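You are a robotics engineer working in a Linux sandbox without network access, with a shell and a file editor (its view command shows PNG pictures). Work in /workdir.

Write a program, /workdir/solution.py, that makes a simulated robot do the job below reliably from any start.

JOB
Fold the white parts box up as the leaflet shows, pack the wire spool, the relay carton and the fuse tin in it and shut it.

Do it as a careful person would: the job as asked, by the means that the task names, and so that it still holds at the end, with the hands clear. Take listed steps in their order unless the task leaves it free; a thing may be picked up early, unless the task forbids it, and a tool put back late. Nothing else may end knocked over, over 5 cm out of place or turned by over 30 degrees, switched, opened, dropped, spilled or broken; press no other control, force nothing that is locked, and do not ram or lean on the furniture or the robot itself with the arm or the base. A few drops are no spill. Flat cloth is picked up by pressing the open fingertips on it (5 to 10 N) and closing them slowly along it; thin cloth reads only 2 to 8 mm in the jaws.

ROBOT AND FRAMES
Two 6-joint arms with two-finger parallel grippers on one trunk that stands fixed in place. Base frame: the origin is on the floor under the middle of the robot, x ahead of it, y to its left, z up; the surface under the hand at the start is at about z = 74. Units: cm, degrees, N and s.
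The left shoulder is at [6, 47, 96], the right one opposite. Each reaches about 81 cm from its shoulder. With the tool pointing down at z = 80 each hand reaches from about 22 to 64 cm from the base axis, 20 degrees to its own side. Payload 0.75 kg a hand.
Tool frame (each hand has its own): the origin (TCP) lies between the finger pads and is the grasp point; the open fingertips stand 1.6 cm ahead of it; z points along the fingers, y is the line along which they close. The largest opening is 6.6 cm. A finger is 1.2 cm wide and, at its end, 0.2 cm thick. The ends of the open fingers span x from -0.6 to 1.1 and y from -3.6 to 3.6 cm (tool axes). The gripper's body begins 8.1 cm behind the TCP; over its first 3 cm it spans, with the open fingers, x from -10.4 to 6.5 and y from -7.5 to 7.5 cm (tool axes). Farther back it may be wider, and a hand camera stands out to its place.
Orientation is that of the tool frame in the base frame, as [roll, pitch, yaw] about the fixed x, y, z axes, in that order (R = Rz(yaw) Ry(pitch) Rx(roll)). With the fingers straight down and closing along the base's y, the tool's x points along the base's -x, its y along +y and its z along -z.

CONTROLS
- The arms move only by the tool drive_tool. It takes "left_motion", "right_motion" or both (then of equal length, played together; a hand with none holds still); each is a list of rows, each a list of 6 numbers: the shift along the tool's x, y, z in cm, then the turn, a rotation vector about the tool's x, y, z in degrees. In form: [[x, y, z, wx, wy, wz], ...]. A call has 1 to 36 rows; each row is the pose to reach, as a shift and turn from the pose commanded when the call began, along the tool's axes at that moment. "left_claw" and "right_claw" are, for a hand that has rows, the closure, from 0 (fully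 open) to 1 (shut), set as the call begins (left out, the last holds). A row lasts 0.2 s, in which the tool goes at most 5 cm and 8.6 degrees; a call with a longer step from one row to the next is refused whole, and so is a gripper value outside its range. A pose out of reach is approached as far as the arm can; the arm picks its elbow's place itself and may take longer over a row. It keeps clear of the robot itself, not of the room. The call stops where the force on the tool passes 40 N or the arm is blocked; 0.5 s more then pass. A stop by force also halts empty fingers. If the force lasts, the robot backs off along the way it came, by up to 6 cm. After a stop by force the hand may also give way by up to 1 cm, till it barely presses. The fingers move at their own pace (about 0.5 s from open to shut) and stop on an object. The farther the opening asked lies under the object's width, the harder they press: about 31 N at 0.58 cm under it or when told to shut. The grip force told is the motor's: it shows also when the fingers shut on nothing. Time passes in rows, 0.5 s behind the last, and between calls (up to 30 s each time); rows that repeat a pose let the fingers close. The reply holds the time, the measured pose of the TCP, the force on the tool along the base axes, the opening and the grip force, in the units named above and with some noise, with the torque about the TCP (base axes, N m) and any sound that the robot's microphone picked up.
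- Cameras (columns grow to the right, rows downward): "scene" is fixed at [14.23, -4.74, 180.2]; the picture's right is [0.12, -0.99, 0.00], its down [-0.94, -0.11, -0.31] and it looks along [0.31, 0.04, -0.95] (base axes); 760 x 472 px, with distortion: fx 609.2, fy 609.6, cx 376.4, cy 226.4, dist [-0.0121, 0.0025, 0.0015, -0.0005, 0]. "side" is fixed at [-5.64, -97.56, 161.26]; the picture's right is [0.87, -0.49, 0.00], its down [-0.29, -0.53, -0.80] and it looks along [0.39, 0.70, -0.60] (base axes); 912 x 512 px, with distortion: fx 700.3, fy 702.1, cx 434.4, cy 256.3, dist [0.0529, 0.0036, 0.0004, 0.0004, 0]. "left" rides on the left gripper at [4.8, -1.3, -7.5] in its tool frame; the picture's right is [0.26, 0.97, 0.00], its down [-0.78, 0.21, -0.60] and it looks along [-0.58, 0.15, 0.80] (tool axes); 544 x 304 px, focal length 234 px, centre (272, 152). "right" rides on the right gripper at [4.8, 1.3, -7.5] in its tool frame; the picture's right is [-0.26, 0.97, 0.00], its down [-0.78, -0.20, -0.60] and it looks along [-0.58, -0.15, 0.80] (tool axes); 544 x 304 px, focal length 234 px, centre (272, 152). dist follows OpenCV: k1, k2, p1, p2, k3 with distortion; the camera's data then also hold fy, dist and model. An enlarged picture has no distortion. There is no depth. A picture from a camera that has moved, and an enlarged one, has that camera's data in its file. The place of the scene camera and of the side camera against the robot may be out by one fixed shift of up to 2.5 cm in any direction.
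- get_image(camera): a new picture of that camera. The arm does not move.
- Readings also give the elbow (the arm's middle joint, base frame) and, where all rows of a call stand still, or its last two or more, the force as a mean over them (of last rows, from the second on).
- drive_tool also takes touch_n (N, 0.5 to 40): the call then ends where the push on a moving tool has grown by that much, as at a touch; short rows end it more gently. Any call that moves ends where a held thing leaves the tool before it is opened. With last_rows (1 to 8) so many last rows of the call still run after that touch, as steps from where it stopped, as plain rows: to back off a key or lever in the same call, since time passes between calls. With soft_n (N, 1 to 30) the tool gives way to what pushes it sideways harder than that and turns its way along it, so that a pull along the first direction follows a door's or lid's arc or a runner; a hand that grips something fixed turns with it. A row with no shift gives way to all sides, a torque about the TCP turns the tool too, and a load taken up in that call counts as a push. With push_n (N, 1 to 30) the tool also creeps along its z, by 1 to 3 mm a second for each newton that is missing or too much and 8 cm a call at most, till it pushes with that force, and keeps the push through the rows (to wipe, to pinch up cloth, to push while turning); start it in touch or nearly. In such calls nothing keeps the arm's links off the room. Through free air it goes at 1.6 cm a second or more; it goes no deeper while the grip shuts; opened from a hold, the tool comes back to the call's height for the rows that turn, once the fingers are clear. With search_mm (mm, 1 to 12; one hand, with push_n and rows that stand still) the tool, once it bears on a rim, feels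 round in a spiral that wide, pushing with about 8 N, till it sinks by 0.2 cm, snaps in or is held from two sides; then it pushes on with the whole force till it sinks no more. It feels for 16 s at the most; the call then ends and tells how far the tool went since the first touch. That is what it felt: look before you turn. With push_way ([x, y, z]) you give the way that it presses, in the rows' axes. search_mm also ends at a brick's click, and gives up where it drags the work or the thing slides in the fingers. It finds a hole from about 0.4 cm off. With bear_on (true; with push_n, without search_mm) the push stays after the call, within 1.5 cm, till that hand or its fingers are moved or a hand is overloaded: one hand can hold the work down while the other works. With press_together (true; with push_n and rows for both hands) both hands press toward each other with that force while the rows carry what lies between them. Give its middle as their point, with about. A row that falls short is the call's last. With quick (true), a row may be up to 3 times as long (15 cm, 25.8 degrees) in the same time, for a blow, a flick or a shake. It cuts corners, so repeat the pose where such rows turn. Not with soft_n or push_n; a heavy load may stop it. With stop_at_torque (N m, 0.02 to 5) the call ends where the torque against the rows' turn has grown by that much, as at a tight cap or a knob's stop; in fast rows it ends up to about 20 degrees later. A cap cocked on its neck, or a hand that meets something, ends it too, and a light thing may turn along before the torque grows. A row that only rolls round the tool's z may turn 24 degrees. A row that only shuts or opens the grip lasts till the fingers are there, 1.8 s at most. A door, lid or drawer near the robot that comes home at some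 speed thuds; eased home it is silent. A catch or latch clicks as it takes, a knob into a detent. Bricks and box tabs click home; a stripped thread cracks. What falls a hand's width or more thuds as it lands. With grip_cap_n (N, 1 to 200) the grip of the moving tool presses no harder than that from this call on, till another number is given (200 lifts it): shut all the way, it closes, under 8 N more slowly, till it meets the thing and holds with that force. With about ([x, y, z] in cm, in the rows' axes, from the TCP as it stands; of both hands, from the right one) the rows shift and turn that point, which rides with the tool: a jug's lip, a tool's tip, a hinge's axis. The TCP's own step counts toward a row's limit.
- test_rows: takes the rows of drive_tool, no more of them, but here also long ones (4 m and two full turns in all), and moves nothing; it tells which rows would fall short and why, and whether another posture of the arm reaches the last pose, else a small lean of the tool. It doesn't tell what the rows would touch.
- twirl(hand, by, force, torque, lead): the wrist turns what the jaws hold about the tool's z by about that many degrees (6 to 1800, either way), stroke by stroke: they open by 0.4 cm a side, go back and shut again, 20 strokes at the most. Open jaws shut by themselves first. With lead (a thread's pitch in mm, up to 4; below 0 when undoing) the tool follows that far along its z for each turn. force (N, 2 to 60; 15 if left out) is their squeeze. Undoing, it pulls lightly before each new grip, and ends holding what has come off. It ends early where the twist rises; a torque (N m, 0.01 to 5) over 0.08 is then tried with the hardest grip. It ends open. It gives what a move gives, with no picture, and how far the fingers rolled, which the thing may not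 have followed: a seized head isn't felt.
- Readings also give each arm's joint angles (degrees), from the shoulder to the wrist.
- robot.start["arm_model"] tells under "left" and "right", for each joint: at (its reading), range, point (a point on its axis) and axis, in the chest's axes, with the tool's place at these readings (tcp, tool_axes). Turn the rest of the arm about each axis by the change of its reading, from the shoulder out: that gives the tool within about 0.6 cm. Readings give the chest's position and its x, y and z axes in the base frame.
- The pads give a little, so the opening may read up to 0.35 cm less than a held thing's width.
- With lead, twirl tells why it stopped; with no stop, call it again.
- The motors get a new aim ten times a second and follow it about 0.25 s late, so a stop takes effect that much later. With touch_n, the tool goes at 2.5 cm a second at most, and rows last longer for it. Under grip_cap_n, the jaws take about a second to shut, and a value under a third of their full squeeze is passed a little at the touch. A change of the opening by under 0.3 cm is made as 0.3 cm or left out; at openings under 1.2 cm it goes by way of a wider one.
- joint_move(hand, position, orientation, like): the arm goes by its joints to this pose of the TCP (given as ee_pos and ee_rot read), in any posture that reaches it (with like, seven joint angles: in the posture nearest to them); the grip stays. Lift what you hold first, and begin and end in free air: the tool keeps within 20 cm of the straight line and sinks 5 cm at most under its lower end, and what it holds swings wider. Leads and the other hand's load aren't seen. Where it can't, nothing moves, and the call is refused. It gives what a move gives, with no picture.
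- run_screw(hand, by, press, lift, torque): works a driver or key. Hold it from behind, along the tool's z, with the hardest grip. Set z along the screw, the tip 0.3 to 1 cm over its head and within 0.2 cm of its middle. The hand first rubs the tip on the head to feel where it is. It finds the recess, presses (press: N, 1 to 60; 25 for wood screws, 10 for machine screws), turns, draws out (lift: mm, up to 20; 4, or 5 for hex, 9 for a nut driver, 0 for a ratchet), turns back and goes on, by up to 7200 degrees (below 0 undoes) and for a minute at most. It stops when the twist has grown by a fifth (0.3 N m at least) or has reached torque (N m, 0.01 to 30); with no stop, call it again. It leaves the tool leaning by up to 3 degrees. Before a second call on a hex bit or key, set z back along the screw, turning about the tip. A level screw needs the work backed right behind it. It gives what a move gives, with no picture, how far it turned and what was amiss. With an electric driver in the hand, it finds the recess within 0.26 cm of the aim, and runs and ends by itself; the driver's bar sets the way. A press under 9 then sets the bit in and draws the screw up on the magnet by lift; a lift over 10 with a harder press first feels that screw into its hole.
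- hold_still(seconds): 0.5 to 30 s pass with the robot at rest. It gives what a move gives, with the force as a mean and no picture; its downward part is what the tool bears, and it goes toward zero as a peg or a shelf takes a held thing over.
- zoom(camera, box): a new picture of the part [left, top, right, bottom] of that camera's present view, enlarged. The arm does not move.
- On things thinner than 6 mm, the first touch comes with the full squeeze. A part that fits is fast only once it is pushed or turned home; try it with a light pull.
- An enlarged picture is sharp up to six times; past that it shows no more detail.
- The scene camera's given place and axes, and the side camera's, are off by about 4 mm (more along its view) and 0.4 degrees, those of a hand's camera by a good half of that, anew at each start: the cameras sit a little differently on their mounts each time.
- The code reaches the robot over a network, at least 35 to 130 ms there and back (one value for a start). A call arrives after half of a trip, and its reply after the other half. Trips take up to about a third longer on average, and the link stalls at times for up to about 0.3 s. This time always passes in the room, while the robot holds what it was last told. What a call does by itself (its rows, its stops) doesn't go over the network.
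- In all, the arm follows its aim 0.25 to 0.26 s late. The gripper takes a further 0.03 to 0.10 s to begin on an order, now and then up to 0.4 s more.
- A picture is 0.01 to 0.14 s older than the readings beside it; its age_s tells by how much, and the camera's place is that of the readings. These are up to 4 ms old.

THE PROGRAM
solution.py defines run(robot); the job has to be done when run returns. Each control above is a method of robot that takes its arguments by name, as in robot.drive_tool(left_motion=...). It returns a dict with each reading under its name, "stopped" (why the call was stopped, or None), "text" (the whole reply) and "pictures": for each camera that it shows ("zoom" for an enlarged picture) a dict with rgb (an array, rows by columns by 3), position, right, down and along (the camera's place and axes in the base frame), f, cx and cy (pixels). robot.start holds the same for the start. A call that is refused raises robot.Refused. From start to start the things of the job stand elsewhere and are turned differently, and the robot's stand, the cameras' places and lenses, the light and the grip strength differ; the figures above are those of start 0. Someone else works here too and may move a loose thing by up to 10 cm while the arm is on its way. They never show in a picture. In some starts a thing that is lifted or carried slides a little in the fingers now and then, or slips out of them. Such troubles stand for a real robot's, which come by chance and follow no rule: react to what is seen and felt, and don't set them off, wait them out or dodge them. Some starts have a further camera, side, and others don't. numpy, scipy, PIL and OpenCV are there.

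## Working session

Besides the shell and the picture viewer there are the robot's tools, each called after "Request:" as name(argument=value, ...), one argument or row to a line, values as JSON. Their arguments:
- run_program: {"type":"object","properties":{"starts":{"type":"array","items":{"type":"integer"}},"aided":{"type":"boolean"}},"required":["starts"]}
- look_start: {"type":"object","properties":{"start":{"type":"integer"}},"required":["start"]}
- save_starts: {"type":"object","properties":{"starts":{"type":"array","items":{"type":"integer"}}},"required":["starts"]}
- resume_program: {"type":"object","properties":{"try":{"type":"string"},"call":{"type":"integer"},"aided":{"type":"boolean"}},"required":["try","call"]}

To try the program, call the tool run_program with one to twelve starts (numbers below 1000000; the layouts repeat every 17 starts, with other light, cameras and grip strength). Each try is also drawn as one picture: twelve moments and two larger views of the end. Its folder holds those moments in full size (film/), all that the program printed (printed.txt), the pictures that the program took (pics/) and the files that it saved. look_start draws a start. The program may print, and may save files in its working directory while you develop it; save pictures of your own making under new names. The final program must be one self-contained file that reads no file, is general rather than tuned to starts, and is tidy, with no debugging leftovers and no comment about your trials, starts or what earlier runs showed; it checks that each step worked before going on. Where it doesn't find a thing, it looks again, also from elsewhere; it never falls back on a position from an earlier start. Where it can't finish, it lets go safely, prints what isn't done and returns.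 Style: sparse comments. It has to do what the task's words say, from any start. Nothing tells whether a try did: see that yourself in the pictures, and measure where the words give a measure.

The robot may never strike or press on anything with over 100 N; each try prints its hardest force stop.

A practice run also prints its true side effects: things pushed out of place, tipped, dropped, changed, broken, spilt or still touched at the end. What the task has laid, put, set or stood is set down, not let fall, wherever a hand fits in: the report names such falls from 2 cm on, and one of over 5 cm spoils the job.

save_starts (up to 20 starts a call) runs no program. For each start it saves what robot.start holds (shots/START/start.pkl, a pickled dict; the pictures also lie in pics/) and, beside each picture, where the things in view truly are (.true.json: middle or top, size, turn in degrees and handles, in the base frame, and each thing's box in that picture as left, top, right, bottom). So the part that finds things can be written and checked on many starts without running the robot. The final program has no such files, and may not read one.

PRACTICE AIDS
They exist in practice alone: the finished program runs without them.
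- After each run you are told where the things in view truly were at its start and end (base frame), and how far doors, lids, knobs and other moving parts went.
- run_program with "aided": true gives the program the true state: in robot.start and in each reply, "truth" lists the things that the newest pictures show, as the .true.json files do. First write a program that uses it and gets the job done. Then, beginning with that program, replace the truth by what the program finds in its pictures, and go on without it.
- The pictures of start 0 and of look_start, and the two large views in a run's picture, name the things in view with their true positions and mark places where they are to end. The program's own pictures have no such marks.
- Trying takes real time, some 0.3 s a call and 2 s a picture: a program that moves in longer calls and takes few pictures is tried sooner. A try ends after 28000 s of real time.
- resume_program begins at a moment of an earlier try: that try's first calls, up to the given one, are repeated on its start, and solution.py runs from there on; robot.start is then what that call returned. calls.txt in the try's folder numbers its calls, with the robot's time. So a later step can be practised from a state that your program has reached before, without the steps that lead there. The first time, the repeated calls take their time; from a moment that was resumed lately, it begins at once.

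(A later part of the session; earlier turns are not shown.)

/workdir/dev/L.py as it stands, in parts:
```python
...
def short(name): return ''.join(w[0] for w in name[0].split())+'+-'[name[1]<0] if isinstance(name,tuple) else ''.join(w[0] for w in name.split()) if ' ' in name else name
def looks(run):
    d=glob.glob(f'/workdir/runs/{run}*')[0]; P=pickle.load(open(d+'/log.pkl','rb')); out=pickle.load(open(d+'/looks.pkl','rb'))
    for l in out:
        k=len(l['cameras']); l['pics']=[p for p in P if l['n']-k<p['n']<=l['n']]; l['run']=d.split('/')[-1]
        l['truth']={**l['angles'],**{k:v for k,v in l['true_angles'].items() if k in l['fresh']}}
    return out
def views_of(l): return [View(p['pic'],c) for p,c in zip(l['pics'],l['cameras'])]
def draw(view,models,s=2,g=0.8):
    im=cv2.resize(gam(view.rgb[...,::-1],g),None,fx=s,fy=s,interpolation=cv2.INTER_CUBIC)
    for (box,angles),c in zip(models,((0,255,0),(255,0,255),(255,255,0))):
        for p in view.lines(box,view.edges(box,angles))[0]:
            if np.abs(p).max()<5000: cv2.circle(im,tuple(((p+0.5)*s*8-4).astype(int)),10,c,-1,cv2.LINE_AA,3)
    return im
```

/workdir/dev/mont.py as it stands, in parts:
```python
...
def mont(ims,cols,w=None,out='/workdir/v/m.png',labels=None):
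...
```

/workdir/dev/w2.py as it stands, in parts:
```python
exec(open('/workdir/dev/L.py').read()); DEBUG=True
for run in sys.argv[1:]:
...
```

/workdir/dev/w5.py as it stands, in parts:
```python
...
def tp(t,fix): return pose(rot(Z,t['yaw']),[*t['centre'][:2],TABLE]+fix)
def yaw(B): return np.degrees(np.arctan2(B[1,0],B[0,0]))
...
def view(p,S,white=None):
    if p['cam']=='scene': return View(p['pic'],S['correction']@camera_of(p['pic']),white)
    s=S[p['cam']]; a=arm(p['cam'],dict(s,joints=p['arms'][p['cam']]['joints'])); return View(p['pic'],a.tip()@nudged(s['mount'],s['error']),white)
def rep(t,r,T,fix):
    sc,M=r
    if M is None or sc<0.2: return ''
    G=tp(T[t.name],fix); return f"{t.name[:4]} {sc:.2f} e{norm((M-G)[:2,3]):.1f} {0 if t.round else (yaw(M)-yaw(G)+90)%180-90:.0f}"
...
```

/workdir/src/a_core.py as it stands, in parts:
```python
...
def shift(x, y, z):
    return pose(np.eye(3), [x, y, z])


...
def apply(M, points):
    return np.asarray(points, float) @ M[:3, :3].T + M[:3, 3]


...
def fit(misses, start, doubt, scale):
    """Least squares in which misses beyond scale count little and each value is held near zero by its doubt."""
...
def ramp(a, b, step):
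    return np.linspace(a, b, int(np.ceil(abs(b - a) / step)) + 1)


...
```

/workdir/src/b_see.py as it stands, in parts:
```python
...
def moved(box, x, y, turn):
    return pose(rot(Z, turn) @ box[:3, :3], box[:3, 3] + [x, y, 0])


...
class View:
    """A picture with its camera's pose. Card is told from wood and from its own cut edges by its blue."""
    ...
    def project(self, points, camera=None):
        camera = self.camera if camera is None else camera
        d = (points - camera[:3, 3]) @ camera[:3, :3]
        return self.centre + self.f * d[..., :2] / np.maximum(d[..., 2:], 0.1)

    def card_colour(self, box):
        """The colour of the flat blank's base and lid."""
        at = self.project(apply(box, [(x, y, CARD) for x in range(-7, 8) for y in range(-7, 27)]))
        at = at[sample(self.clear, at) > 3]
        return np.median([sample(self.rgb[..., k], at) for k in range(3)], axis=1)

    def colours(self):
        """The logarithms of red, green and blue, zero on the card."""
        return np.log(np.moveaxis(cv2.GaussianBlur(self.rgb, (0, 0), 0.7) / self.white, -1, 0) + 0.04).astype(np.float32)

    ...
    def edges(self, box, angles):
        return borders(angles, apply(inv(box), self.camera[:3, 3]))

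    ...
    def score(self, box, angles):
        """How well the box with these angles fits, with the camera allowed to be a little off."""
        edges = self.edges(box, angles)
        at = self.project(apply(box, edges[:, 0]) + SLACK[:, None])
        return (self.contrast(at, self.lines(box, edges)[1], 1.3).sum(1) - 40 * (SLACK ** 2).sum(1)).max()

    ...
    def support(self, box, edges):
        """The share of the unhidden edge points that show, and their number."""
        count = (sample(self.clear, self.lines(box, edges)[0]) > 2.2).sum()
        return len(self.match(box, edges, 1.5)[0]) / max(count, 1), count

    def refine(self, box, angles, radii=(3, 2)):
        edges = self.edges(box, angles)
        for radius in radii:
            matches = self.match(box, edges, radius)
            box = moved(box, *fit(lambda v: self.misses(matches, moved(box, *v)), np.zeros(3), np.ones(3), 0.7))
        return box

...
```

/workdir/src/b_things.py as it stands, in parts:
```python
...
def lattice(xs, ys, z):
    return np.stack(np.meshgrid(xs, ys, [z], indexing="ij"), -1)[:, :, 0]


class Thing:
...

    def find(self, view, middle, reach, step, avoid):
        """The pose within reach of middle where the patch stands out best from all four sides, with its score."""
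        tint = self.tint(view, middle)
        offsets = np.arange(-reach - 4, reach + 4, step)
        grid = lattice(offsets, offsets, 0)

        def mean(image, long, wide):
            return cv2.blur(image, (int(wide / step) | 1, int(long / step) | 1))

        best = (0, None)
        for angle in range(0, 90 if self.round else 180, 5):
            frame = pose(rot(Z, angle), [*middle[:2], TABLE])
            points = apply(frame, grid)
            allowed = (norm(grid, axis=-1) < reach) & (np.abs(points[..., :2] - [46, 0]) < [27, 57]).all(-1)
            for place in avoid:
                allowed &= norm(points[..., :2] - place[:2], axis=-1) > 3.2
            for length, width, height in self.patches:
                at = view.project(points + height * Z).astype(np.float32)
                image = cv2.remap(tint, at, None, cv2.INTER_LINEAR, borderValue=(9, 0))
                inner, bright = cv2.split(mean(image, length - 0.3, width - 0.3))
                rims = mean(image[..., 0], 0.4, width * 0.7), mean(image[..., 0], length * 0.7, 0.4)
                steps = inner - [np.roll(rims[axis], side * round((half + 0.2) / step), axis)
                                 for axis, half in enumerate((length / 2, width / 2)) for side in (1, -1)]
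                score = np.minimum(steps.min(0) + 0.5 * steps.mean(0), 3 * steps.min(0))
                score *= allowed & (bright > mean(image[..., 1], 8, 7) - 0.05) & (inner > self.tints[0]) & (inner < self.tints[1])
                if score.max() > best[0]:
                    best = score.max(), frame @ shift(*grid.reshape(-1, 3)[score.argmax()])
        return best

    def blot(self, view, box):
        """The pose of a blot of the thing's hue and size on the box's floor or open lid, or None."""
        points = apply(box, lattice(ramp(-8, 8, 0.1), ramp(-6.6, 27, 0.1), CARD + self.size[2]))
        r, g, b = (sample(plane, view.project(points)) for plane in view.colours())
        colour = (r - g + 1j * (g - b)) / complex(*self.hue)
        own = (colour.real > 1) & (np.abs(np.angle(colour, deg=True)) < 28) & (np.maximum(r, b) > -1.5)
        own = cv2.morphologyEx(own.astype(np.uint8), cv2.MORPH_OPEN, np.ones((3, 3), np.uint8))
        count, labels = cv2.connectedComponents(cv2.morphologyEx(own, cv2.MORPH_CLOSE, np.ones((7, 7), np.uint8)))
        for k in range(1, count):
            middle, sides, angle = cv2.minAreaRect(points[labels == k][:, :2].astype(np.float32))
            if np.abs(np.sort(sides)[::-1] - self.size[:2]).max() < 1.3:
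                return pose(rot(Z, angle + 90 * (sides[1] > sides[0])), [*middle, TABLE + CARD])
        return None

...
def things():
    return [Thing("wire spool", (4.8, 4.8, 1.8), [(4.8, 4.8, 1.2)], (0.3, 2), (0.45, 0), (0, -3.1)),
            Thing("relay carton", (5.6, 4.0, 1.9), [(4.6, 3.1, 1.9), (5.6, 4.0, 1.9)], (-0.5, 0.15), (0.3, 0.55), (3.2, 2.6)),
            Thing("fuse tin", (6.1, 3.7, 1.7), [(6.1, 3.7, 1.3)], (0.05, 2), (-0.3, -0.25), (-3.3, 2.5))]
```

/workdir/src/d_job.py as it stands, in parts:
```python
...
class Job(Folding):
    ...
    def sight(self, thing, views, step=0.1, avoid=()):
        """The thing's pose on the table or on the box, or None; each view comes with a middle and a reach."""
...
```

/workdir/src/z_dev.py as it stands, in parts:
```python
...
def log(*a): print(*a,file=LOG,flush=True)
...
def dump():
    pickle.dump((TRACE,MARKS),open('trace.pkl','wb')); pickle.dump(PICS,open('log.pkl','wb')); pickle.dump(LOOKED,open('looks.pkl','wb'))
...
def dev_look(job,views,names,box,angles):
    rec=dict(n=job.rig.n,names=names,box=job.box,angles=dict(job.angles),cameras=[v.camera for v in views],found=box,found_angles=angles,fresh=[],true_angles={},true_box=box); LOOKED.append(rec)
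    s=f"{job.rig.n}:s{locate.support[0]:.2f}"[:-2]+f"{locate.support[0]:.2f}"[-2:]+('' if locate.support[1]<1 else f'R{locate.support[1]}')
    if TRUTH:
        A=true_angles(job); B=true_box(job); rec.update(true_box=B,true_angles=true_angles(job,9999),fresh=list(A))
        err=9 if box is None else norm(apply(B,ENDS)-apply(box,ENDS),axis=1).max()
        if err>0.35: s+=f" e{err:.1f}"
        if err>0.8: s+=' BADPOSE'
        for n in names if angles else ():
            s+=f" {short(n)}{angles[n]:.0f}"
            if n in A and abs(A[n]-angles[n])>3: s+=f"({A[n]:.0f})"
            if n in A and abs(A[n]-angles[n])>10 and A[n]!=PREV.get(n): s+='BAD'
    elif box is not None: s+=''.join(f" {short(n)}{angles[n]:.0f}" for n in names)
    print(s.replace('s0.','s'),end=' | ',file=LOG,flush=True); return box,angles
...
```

```bash
cd /workdir; ls runs/055_start26 runs/055_start26/pics | tail -30; cat dev/m dev/sd.py | head -60; tail -30 runs/055_start26/calls.txt | cut -c1-200
```

```text
470_zoom.json
470_zoom.png
473_right.json
473_right.png
484_right.json
484_right.png
485_zoom.json
485_zoom.png
496_zoom.json
496_zoom.png
498_right.json
498_right.png
503_side.json
503_side.png
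505_zoom.json
505_zoom.png
507_left.json
507_left.png
509_side.json
509_side.png
511_side.json
511_side.png
514_side.json
514_side.png
520_zoom.json
520_zoom.png
521_zoom.json
521_zoom.png
523_zoom.json
523_zoom.png
#!/usr/bin/env python3
"""m RUN_startN COLS WIDTH GAMMA sel...: montage from log.pkl; sel = n | a-b | n:cam | a-b:cam"""
import sys,pickle,glob,cv2,numpy as np
sys.path.insert(0,'/workdir/dev')
from mont import mont,gam
P=pickle.load(open(glob.glob('/workdir/runs/'+sys.argv[1]+'*')[0]+'/log.pkl','rb')); ims=[];lab=[]
for a in sys.argv[5:]:
    r,_,c=a.partition(':'); lo,_,hi=r.partition('-'); lo=int(lo); hi=int(hi or lo)
    for p in P:
        if lo<=p['n']<=hi and (not c or p['cam'] in c.split(',')): ims.append(gam(np.ascontiguousarray(p['pic']['rgb'][...,::-1]),float(sys.argv[4]))); lab.append(f"{p['n']} {p['cam']}")
mont(ims,int(sys.argv[2]),int(sys.argv[3]),labels=lab); print(len(ims))
#!/usr/bin/env python3
"""sd RUN_startN COLS n...: side pictures cropped around the box"""
import sys,pickle,glob,cv2,numpy as np
sys.path.insert(0,'/workdir/dev')
from mont import mont,gam
P=pickle.load(open(glob.glob('/workdir/runs/'+sys.argv[1]+'*')[0]+'/log.pkl','rb')); ims=[];lab=[]
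for a in sys.argv[3:]:
    lo,_,hi=a.partition('-'); lo=int(lo); hi=int(hi or lo)
    for p in P:
        if lo<=p['n']<=hi and p['cam'] in('side','scene') and not p['zoom']:
            q=p['pic']; B=p['arms']['box']; d=np.array(B[:3,3])+[0,0,4]-q['position']; u=q['cx']+q['f']*d@q['right']/(d@q['along']); v=q['cy']+q['f']*d@q['down']/(d@q['along'])
            u,v=int(u),int(v); im=q['rgb'][max(v-85,0):v+75,max(u-110,0):u+110,::-1]
            ims.append(cv2.resize(np.ascontiguousarray(im),None,fx=3,fy=3,interpolation=cv2.INTER_CUBIC)); lab.append(f"{p['n']} {p['cam']}")
mont(ims,int(sys.argv[2]),660,labels=lab); print(len(ims))
440 1027.9 s drive_tool
441 1036.5 s hold_still
442 1039.1 s drive_tool
443 1041.0 s drive_tool
444 1041.1 s zoom
445 1042.3 s hold_still
446 1042.4 s get_image
447 1062.2 s drive_tool
448 1070.0 s drive_tool
449 1073.6 s drive_tool
450 1073.7 s get_image
451 1075.5 s drive_tool
452 1075.5 s zoom
453 1076.6 s hold_still
454 1076.7 s get_image
455 1087.3 s drive_tool
456 1087.4 s get_image
457 1091.3 s drive_tool
458 1091.3 s get_image
459 1092.3 s drive_tool
460 1094.9 s drive_tool
461 1095.0 s get_image
462 1105.5 s hold_still
463 1107.3 s drive_tool
464 1108.3 s drive_tool
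465 1112.5 s drive_tool
466 1116.7 s drive_tool
467 1116.7 s zoom
468 1120.2 s zoom
469 1120.4 s zoom
```

```bash
cd /workdir; cat runs/055_start17/out.txt | sed -n 1,6p | cut -c1-1500; grep -E "^\[16" -A4 runs/055_start17/out.txt | cut -c1-1200; cat dev/w5.py; grep -ho "heard[^|]*" runs/055_*/out.txt | sort | uniq -c
```

```text
[0 finding the box n0 t0] 14 0.29 
[1 making room n49 t101] 56:rela 0.51 d1.1 e1.2 | !! 58 ['stopped in row 6 (right hand): the force on the tool passed its limit at 58 N (the readings are from after the stop); the comman | RETRY 58 the move was stopped: stopped in row 6 (right hand): the force on the tool passed its limit at 58 N (the readings are from after the stop); the commanded pose is now the measured one
67:s1.00 s+0 s-0 fe+0 fe-0 be+0 be-0 fw0 iw0 bw0 lid0 w+0 w-0 flap0 | 72:rela 0.47 d0.8 e0.8 | !! 74 ['stopped in row 6 (right hand): the force on the tool passed its limit at 45 N (the readings are from after the stop); the comman | RETRY 74 the move was stopped: stopped in row 6 (right hand): the force on the tool passed its limit at 45 N (the readings are from after the stop); the commanded pose is now the measured one
83:s1.00 s+0 s-0 fe+0 fe-0 be+0 be-0 fw0 iw0 bw0 lid0 w+0 w-0 flap0 | 88:rela 0.59 d0.1 e0.3 | 91 grasped: e[ 0.2 0.2 -0.1] F[ 1 -1 2] op 3.91 | 93 set down: e[ 0.2 0.2 -0.1] F[ 1 -0 3] op 3.91 | 
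[2 sides up n98 t211] 101:s98 | 105:s1.00R4 | 108:s98 | 112:s95 | 115:s95 | 119:s95 | 129:s1.01 s-0 | 138:s96 s-10 | 147:s98 s-22(26) | 153:s91 fe--8 be--8 s-85 | 
[16 relay carton packed n427 t1047] 430:s55R4 | 433:rela 0.68 d1.1 e0.7 | 437 grasped: e[-0.6 -0 1.5] F[ 4 -0 15] op 0.0 | RETRY 437 the relay carton was not grasped well
446:s57R4 bw1 lid2 flap65 | 449:s60R4 | 452:rela 0.74 d0.1 e0.4 | 455 grasped: e[-0.1 -0.2 -0.1] F[-1 1 3] op 3.91 | 458 set down: e[ 0.2 0 -0 ] F[0 0 1] op 3.91 | 
[17 fuse tin packed n463 t1140] 464:s55R4 | 467:fuse 0.63 d0.1 e0.4 | 470 grasped: e[ 0.1 -0.1 -0 ] F[-0 1 3] op 3.6 | 472 set down: e[0.5 0 0 ] F[ 1 2 -1] op 3.6 | 
[18 lid shut n477 t1166] 478:s62 | 491:s44R12 bw10 lid2 flap65 | 494 closing: be-=90 bw=90 lid=51 w+=99 w-=100 flap=65 e[-0.3 0.2 0.2] F[1 3 2] op 2.98 | 499:s41R12 lid61(52) flap65 | 500 flap pushed: be+=90 bw=87 lid=56 flap=106 e[-0.3 -0.2 -0.1] F[ 2 -5 2] op 3.01 | 502 tucked: lid=79 flap=96 e[-0.3 -0.2 -0.3] F[-0 -2 2] op 3.01 | 505 pressed: lid=91 flap=88 e[-0.1 0.1 -0 ] F[-1 1 2] op 2.98 | 512:s52R4 e0.4 lid92 | 
DONE 512 1285.3
"""things on recorded pictures"""
from L import *
def tp(t,fix): return pose(rot(Z,t['yaw']),[*t['centre'][:2],TABLE]+fix)
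def yaw(B): return np.degrees(np.arctan2(B[1,0],B[0,0]))
def arm(name,s):
    a=Arm.__new__(Arm); a.name=name; a.side=1 if name=='left' else -1; a.sign=np.array([-1,1,1,-1,1,-1]) if name=='left' else np.ones(6); a.shoulder=np.array([6,47.0*a.side,96])
    for k,v in s.items(): setattr(a,k,v)
    return a
def view(p,S,white=None):
    if p['cam']=='scene': return View(p['pic'],S['correction']@camera_of(p['pic']),white)
    s=S[p['cam']]; a=arm(p['cam'],dict(s,joints=p['arms'][p['cam']]['joints'])); return View(p['pic'],a.tip()@nudged(s['mount'],s['error']),white)
def rep(t,r,T,fix):
    sc,M=r
    if M is None or sc<0.2: return ''
    G=tp(T[t.name],fix); return f"{t.name[:4]} {sc:.2f} e{norm((M-G)[:2,3]):.1f} {0 if t.round else (yaw(M)-yaw(G)+90)%180-90:.0f}"
if __name__=='__main__':
  for run in sys.argv[1:]:
    d=glob.glob(f'/workdir/runs/{run}*')[0]; P=pickle.load(open(d+'/log.pkl','rb')); TR,marks=pickle.load(open(d+'/trace.pkl','rb')); marks=dict(marks); S=TR[marks[1]][1]; fix=S['fix']
    W={c:np.median([view(p,S).card_colour(S['box']) for p in P if p['cam']==c and p['n']<=marks[1]],axis=0) for c in('left','right','scene')}; print(run,W)
    L={l['n']-k for l in pickle.load(open(d+'/looks.pkl','rb')) for k in (0,2)[:len(l['cameras'])]}
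    for p in P:
        if p['n']<=marks[1] or p['cam']=='side' or p['n']>75 and 2 not in marks: continue
        v=view(p,S,W[p['cam']]); T=p['truth']; out=''; t0=time.time()
        if p['n'] not in L:
            if p['cam']=='scene':
                c=v.camera; r=c[:3,:3]@np.r_[(np.array(v.rgb.shape[1::-1])/2-v.centre)/v.f,1]; mid=c[:3,3]+r*(74-c[2,3])/r[2]; out+=str([rep(t,t.find(v,mid,34,0.2,[]),T,fix) for t in things()])
            else: mid=p['arms'][p['cam']]['goal'][:3,3]; out+=str([rep(t,t.find(v,mid,10,0.1,[]),T,fix) for t in things()])
        if p['n']>marks.get(15,999)-60 or p['n'] not in L:
            b=[rep(t,(1,M),T,fix) for t in things() for M in [t.blot(v,p['arms']['box'])] if M is not None]
            if b: out+=' blot'+str(b)
        if out: print(' ',p['n'],p['cam'],out.replace("'",'').replace(', ',' '),end=';')
      8 heard: click, click'] 
```

```bash
cd /workdir/dev; cat L.py; cat mont.py; cat > w6.py <<'E'
"""w6 RUN name n...: thing overlay on hand pictures"""
from w5 import *
from mont import mont,gam
run,name=sys.argv[1:3]
d=glob.glob(f'/workdir/runs/{run}*')[0]; P=pickle.load(open(d+'/log.pkl','rb')); TR,marks=pickle.load(open(d+'/trace.pkl','rb')); marks=dict(marks); S=TR[marks[1]][1]; fix=S['fix']
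t=[t for t in things() if name in t.name][0]; ims=[];lab=[]
for p in P:
    if str(p['n']) not in sys.argv[3:]: continue
    v=view(p,S,S['extra']['whites'][p['cam']]); G=tp(p['truth'][t.name],fix); sc,M=t.find(v,G[:3,3],5,0.1,[])
    im=cv2.resize(np.ascontiguousarray(v.rgb[...,::-1]).astype(np.uint8),None,fx=3,fy=3,interpolation=cv2.INTER_CUBIC)
    for A,c in ((G,(0,255,0)),(M,(0,0,255))):
        if A is None: continue
        q=v.project(apply(A,np.array([(1,1,2),(1,-1,2),(-1,-1,2),(-1,1,2)])*t.size/2))*3+1; cv2.polylines(im,[q.round().astype(np.int32)],True,c,1)
    u,w=(v.project(G[:3,3])*3).astype(int); im=np.pad(im,((300,300),(300,300),(0,0)))[w+60:w+540,u:u+600]; ims.append(np.ascontiguousarray(im)); lab.append(f"{p['n']} {rep(t,(sc,M),p['truth'],fix)}")
mont(ims,3,600,labels=lab)
E
python3 w6.py 055_start17 carton 56 72 88 433 452
```

```text
"""offline access to recorded looks"""
import pickle,glob,sys,time,os
DEBUG=False
for f in ('a_core','b_see','b_things','b_tune'): exec(open(f'/workdir/src/{f}.py').read())
sys.path.insert(0,'/workdir/dev'); from mont import mont,gam
np.set_printoptions(precision=2,suppress=True,linewidth=200)
def short(name): return ''.join(w[0] for w in name[0].split())+'+-'[name[1]<0] if isinstance(name,tuple) else ''.join(w[0] for w in name.split()) if ' ' in name else name
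def looks(run):
    d=glob.glob(f'/workdir/runs/{run}*')[0]; P=pickle.load(open(d+'/log.pkl','rb')); out=pickle.load(open(d+'/looks.pkl','rb'))
    for l in out:
        k=len(l['cameras']); l['pics']=[p for p in P if l['n']-k<p['n']<=l['n']]; l['run']=d.split('/')[-1]
        l['truth']={**l['angles'],**{k:v for k,v in l['true_angles'].items() if k in l['fresh']}}
    return out
def views_of(l): return [View(p['pic'],c) for p,c in zip(l['pics'],l['cameras'])]
def draw(view,models,s=2,g=0.8):
    im=cv2.resize(gam(view.rgb[...,::-1],g),None,fx=s,fy=s,interpolation=cv2.INTER_CUBIC)
    for (box,angles),c in zip(models,((0,255,0),(255,0,255),(255,255,0))):
        for p in view.lines(box,view.edges(box,angles))[0]:
            if np.abs(p).max()<5000: cv2.circle(im,tuple(((p+0.5)*s*8-4).astype(int)),10,c,-1,cv2.LINE_AA,3)
    return im
import cv2,numpy as np,sys,glob
def mont(ims,cols,w=None,out='/workdir/v/m.png',labels=None):
    ims=[cv2.imread(i) if isinstance(i,str) else i for i in ims]
    w=w or ims[0].shape[1]; h=int(w*0.622)
    o=[]
    for k,i in enumerate(ims):
        s=min(w/i.shape[1],h/i.shape[0]); j=cv2.resize(i,None,fx=s,fy=s,interpolation=cv2.INTER_AREA if s<1 else cv2.INTER_CUBIC); c=np.zeros((h,w,3),np.uint8); c[:j.shape[0],:j.shape[1]]=j[:h,:w]
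        if labels: cv2.putText(c,str(labels[k]),(4,16),0,0.5,(0,255,0),1)
        o.append(c)
    while len(o)%cols: o.append(o[0]*0)
    cv2.imwrite(out,np.vstack([np.hstack(o[r:r+cols]) for r in range(0,len(o),cols)]))
def gam(i,g): return (255*(i/255.)**g).astype(np.uint8)
if __name__=='__main__':
    run=glob.glob('/workdir/runs/'+(sys.argv[1] if '_' in sys.argv[1] else f'{int(sys.argv[1]):03d}_*'))[0]; cols=int(sys.argv[2]); w=int(sys.argv[3]); g=float(sys.argv[4])
    fs=sorted(glob.glob(run+'/pics/*.png'))
    if len(sys.argv)>5:
        sel=[]
        for a in sys.argv[5:]:
            if a.isdigit(): sel+=[f for f in fs if int(f.split('/')[-1].split('_')[0])==int(a)]
            elif '-' in a: lo,hi=map(int,a.split('-')); sel+=[f for f in fs if lo<=int(f.split('/')[-1].split('_')[0])<=hi]
            else: sel+=[f for f in fs if a in f.split('/')[-1] and not f.split('/')[-1].startswith('000')]
        fs=sel
    mont([gam(cv2.imread(f),g) for f in fs],cols,w,labels=[f.split('/')[-1][:-4] for f in fs])
```

View /workdir/v/m.png

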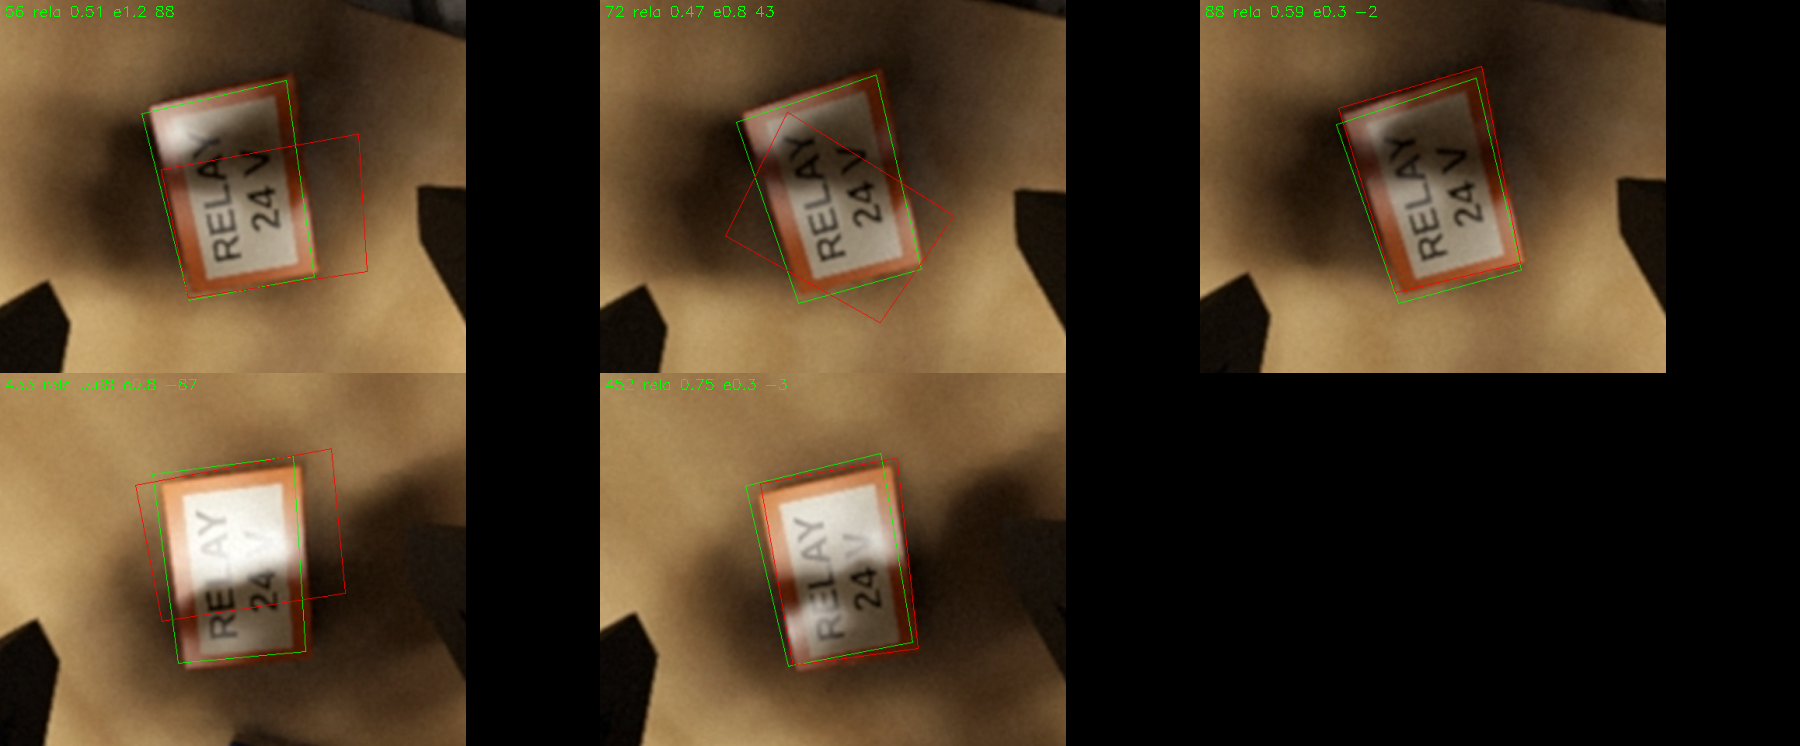

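```bash
cd /workdir; python3 - <<'E'
import re
p='src/b_things.py'; s=open(p).read()
s=s.replace('''    def find(self, view, middle, reach, step, avoid):
        """The pose within reach of middle where the patch stands out best from all four sides, with its score."""''','''    def find(self, view, middle, reach, step, avoid, shade=0.05):
        """The pose within reach of middle where the patch stands out best from all four sides, with its score.

        The patch may be darker than its surroundings by shade at the most."""''')
s=s.replace("mean(image[..., 1], 8, 7) - 0.05)","mean(image[..., 1], 8, 7) - shade)")
open(p,'w').write(s)
E
cd dev; cat > w7.py <<'E'
"""all hand sightings of things: with and without the shade rule"""
from w5 import *
import re
for d in sorted(sum((glob.glob(f'/workdir/runs/{r}*') for r in sys.argv[1:]),[])):
    P=pickle.load(open(d+'/log.pkl','rb')); TR,marks=pickle.load(open(d+'/trace.pkl','rb')); marks=dict(marks)
    if 1 not in marks: continue
    S=TR[marks[1]][1]; fix=S['fix']; out=''
    if 'whites' not in S['extra']: continue
    for n,name in re.findall(r'(\d+):(rela)',open(d+'/out.txt').read()):
        p=[p for p in P if p['n']==int(n)][0]; t=[t for t in things() if name in t.name][0]
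        v=view(p,S,S['extra']['whites'][p['cam']]); G=tp(p['truth'][t.name],fix)
        r=t.find(v,G[:3,3],5,0.1,[]); r2=t.find(v,G[:3,3],5,0.1,[],9)
        out+=f" {n}: {rep(t,r,p['truth'],fix)[5:]} -> {rep(t,r2,p['truth'],fix)[5:]} |"
    print(d.split('/')[-1],out)
E
python3 w7.py 053 054 055
cat > w8.py <<'E'
"""w8 RUN n...: overlays of looks (green found, magenta truth)"""
from L import *
ims=[];lab=[]
for run,ns in zip(sys.argv[1::2],sys.argv[2::2]):
  for l in looks(run):
    if str(l['n']) in ns.split(','):
        v=views_of(l)[0]; A={**l['angles'],**l['true_angles']}
        ims.append(draw(v,[(l['found'],l['found_angles'])],1)); lab.append(f"{run} {l['n']} {v.support(l['found'],v.edges(l['found'],l['found_angles']))[0]:.2f} T {v.support(v.refine(l['true_box'],A),v.edges(l['true_box'],A))[0]:.2f}")
        print(v.rgb.shape,{short(k):(round(l['found_angles'][k]),round(A[k])) for k in A if abs(A[k]-l['found_angles'][k])>3})
mont(ims,2,900,labels=lab)
E
python3 w8.py 055_start17 491,499 055_start25 480 055_start24 410
```

```text
055_start17  56: 0.51 e1.2 88 -> 0.51 e1.2 88 | 72: 0.47 e0.8 43 -> 0.47 e0.8 43 | 88: 0.59 e0.3 -2 -> 0.59 e0.3 -2 | 433: 0.68 e0.8 -87 -> 0.68 e0.8 -87 | 452: 0.75 e0.3 -3 -> 0.75 e0.3 -3 |
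055_start20  71: 0.47 e0.2 21 -> 0.47 e0.2 21 | 427: 0.87 e0.4 -4 -> 0.87 e0.4 -4 |
055_start21  71: 1.08 e0.2 0 -> 1.08 e0.2 0 | 414: 0.78 e0.2 -5 -> 0.78 e0.2 -5 |
055_start22  56: 1.30 e0.1 -2 -> 1.30 e0.1 -2 | 392: 1.32 e0.3 -2 -> 1.32 e0.3 -2 |
055_start23  56: 0.64 e0.2 -19 -> 0.64 e0.2 -19 | 405: 0.83 e0.4 -8 -> 0.83 e0.4 -8 |
055_start24  372: 0.55 e0.5 -6 -> 0.55 e0.5 -6 |
055_start25  56: 0.67 e0.2 2 -> 0.67 e0.2 2 | 433: 0.67 e0.1 4 -> 0.67 e0.1 4 |
055_start26  56: 0.48 e2.3 -50 -> 0.48 e2.3 -50 | 59: 0.83 e0.2 5 -> 0.83 e0.2 5 | 63: 1.32 e0.3 0 -> 1.32 e0.3 0 | 405: 0.81 e0.2 -1 -> 0.81 e0.2 -1 | 408: 0.78 e0.5 -1 -> 0.78 e0.5 -1 |
(304, 544, 3) {'bw': (10, 3)}
(304, 544, 3) {'lid': (61, 52)}
(304, 544, 3) {'be+': (100, 90), 'lid': (50, 54), 'w-': (105, 100), 'flap': (55, 60)}
(304, 544, 3) {'bw': (15, 2)}
```

View /workdir/v/m.png

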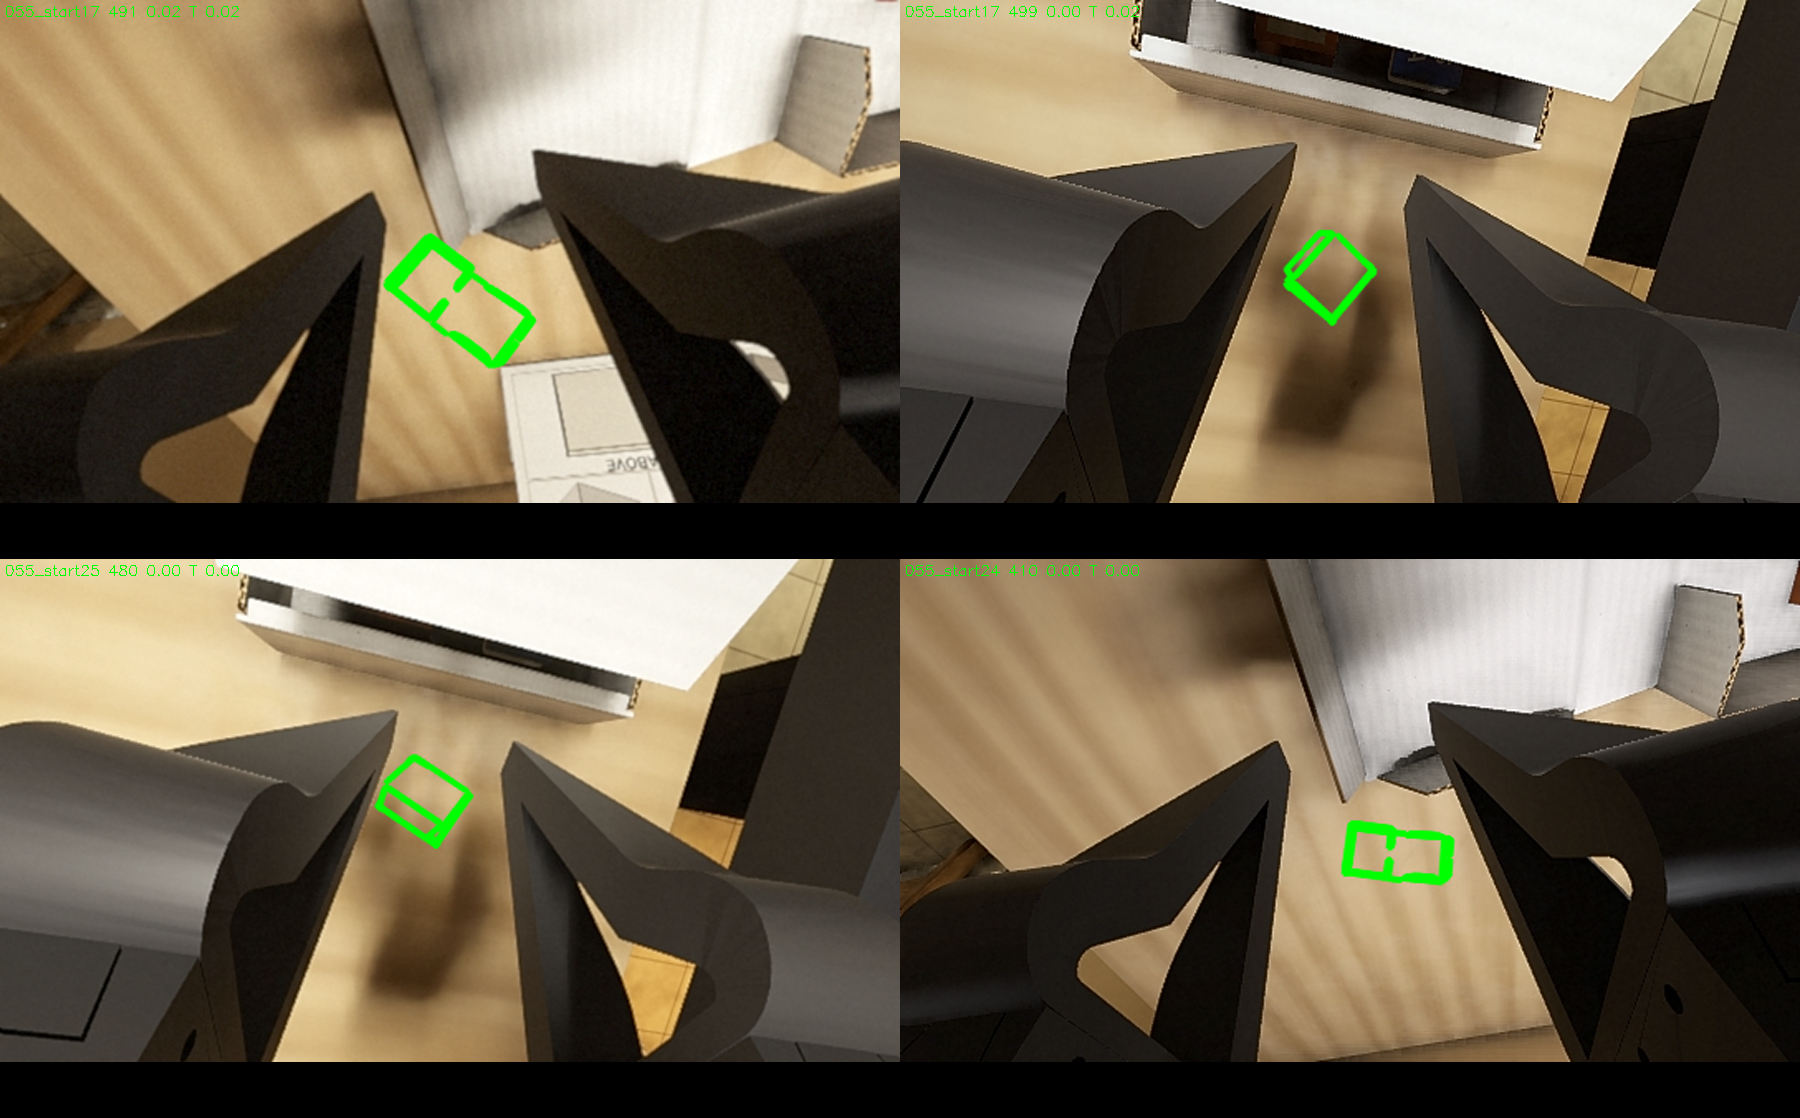

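```bash
cd /workdir; cp /tmp/src_bak2/b_things.py /tmp/b_things_old.py; python3 - <<'E'
p='src/b_things.py'; s=open(p).read()
s=s.replace('''    def find(self, view, middle, reach, step, avoid, shade=0.05):
        """The pose within reach of middle where the patch stands out best from all four sides, with its score.

        The patch may be darker than its surroundings by shade at the most."""''','''    def find(self, view, middle, reach, step, avoid):
        """The pose within reach of middle where the patch stands out best from all four sides, with its score."""''')
s=s.replace("mean(image[..., 1], 8, 7) - shade)","mean(image[..., 1], 8, 7) - 0.05)")
open(p,'w').write(s)
p='dev/L.py'; s=open(p).read()
s=s.replace("if l['n']-k<p['n']<=l['n']]","if p['n'] in (l['n'],l['n']-2)[:k]]"); open(p,'w').write(s)
E
cd dev; cat > w9.py <<'E'
"""collects all sightings into /tmp/sight.pkl"""
from w5 import *
import re
out=[]
for d in sorted(sum((glob.glob(f'/workdir/runs/{r}*') for r in sys.argv[1:]),[])):
    try: P=pickle.load(open(d+'/log.pkl','rb')); TR,marks=pickle.load(open(d+'/trace.pkl','rb')); marks=dict(marks)
    except Exception: continue
    if 0 not in marks or 1 not in marks or len(TR)<=marks[1]: continue
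    S=TR[marks[1]][1]; fix=S['fix']
    W={c:np.median([view(p,S).card_colour(S['box']) for p in P if p['cam']==c and p['n']<=marks[1]],axis=0) for c in('left','right','scene')}
    for n,name in re.findall(r'(\d+):(rela|wire|fuse)',open(d+'/out.txt').read()):
        p=[p for p in P if p['n']==int(n)]
        if not p: continue
        p=p[0]; t=[t for t in things() if name in t.name][0]
        if t.name not in p['truth'] or p['truth'][t.name]['n']!=int(n): continue
        v=view(p,S,W[p['cam']]); out.append(dict(tag=d.split('/')[-1].replace('start','')+':'+n,name=t.name,pic=p['pic'],camera=v.camera,white=v.white,G=tp(p['truth'][t.name],fix)))
pickle.dump(out,open('/tmp/sight.pkl','wb')); print(len(out),sum('carton' in o['name'] for o in out))
E
python3 w9.py 04 05
cat > w10.py <<'E'
from w5 import *
S=[o for o in pickle.load(open('/tmp/sight.pkl','rb')) if 'carton' in o['name']]; t=things()[1]; rows=[]
for o in S:
    v=View(o['pic'],o['camera'],o['white']); sc,M=t.find(v,o['G'][:3,3],5,0.1,[])
    e=99 if M is None else abs((yaw(M)-yaw(o['G'])+90)%180-90)
    g=lattice(ramp(-4.5,4.5,0.06),ramp(-3.6,3.6,0.06),1.9); at=v.project(apply(o['G'],g)).astype(np.float32)
    r,gg,b=[cv2.remap(c,at,None,1) for c in v.colours()]; rgb=cv2.remap(v.rgb,at,None,1)[...,::-1]
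    f=lambda a,lo,hi: np.repeat(np.clip((a-lo)/(hi-lo)*255,0,255)[...,None],3,2)
    im=np.ascontiguousarray(np.hstack([rgb,f(b-r,-1.6,0.2),f(r-gg,-0.1,0.9)]).astype(np.uint8)); cv2.putText(im,f"{o['tag']} {sc:.2f} {e:.0f}",(2,12),0,0.4,(0,255,0)); rows.append((-e,im))
rows=[r[1] for r in sorted(rows,key=lambda r:r[0])][:25]
while len(rows)%5: rows.append(rows[0]*0)
cv2.imwrite('/workdir/v/m.png',np.vstack([np.hstack(rows[i:i+5]) for i in range(0,len(rows),5)]))
E
python3 w10.py
```

```text
77 45
```

View /workdir/v/m.png

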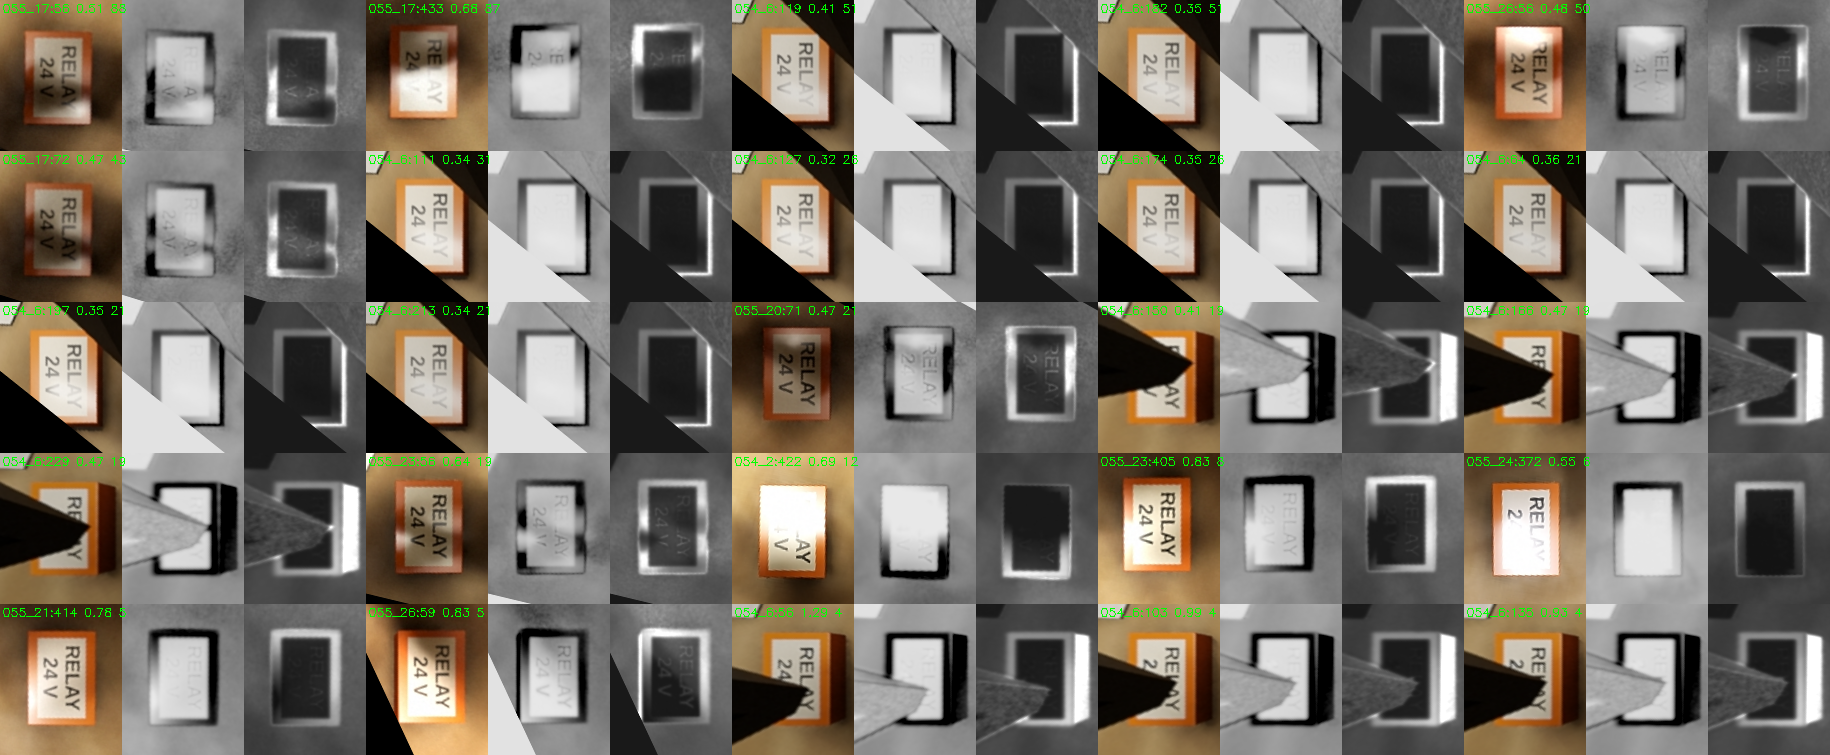

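```bash
cd /workdir; python3 - <<'E'
p='src/b_things.py'; s=open(p).read()
s=s.replace('''    def blot(self, view, box):''','''    def trim(self, view, rough):
        """The pose near a rough one at which the patches' outlines lie on sharp edges."""
        grid = lattice(ramp(-6, 6, 0.1), ramp(-6, 6, 0.1), 0)
        colours, fits = np.dstack(view.colours()), []
        for angle in range(0, 180, 2):
            frame = moved(rough, 0, 0, angle)
            at = view.project(apply(frame, grid + [0, 0, self.size[2]])).astype(np.float32)
            slopes = norm(np.gradient(cv2.remap(colours, at, None, cv2.INTER_LINEAR), axis=(0, 1)), axis=-1)
            facing = (slopes - slopes[::-1]) / (slopes.sum(0) + 0.06)
            score = sum(np.roll(cv2.blur(facing[axis], window), side * round(5 * half), axis)
                        for length, width, _ in self.patches for side in (1, -1)
                        for axis, half, window in ((0, length, (int(8 * width) | 1, 1)), (1, width, (1, int(8 * length) | 1))))
            score *= norm(grid, axis=-1) < 2.6
            fits.append((score.max(), frame @ shift(*grid.reshape(-1, 3)[score.argmax()])))
        return max(fits, key=lambda fit: fit[0])[1]

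    def blot(self, view, box):''')
open(p,'w').write(s)
E
cd dev; cat > w11.py <<'E'
from w5 import *
for t in things():
  out=[]
  for o in pickle.load(open('/tmp/sight.pkl','rb')):
    if o['name']!=t.name: continue
    v=View(o['pic'],o['camera'],o['white']); sc,M=t.find(v,o['G'][:3,3],5,0.1,[])
    if M is None: out.append(o['tag']+' none'); continue
    f=lambda M:f"{norm((M-o['G'])[:2,3]):.1f}/{0 if t.round else (yaw(M)-yaw(o['G'])+90)%180-90:.0f}"
    t0=time.time(); out.append(f"{f(M)}"+('' if t.round else f">{f(t.trim(v,M))}"))
  print(t.name,round(time.time()-t0,2),' '.join(out))
E
python3 w11.py;  python3 w8.py 055_start17 491,499 055_start25 480 055_start24 410
```

```text
wire spool 0.0 0.2/0 0.2/0 0.2/0 0.3/0 0.1/0 0.2/0 0.1/0 0.2/0 0.2/0 0.2/0 0.2/0 0.1/0 0.2/0 0.2/0 0.2/0
relay carton 0.29 0.3/-12>0.2/-2 0.3/-2>0.2/0 0.4/-1>0.2/-1 0.0/-2>0.1/0 0.1/-4>0.2/0 0.5/21>0.6/-1 0.1/1>0.2/-1 0.2/1>0.2/-1 0.2/1>0.2/-1 0.1/-4>0.2/0 0.5/31>0.6/-1 0.8/51>0.6/-1 0.5/26>0.6/0 0.1/-4>0.2/0 0.6/-19>0.1/-1 0.2/1>0.2/-1 0.2/-19>0.2/1 0.5/26>0.4/0 0.8/51>0.4/-1 0.6/21>0.6/-1 0.1/-4>0.2/0 0.5/21>0.5/-1 0.1/-4>0.2/0 0.2/-19>0.2/-1 1.2/88>0.2/-0 0.8/43>0.3/-1 0.3/-2>0.3/0 0.8/-87>0.3/-1 0.3/-3>0.4/-1 0.2/21>0.4/-1 0.4/-4>0.4/0 0.2/0>0.1/0 0.2/-5>0.1/-1 0.1/-2>0.1/0 0.3/-2>0.2/0 0.2/-19>0.1/-1 0.4/-8>0.3/0 0.5/-6>0.1/0 0.2/2>0.2/0 0.1/4>0.3/0 2.3/-50>0.4/0 0.2/5>0.3/1 0.3/0>0.3/0 0.2/-1>0.4/-1 0.5/-1>0.4/-1
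fuse tin 0.27 0.3/-4>0.5/0 0.4/-5>0.4/-1 0.3/-1>0.3/-1 0.4/-5>0.5/-1 0.1/-1>0.1/1 0.2/0>0.2/0 0.1/0>0.1/0 0.2/3>0.4/1 0.1/-2>0.1/0 0.2/-2>0.2/0 0.2/0>0.1/2 0.4/0>0.3/0 0.1/-1>0.1/-1 0.4/-4>0.4/0 0.3/0>0.3/0 0.4/-2>0.4/0 0.4/-1>0.4/-1
(473, 760, 3) {'bw': (10, 3)}
(473, 760, 3) {'lid': (61, 52)}
(473, 760, 3) {'be+': (100, 90), 'lid': (50, 54), 'w-': (105, 100), 'flap': (55, 60)}
(473, 760, 3) {'bw': (15, 2)}
```

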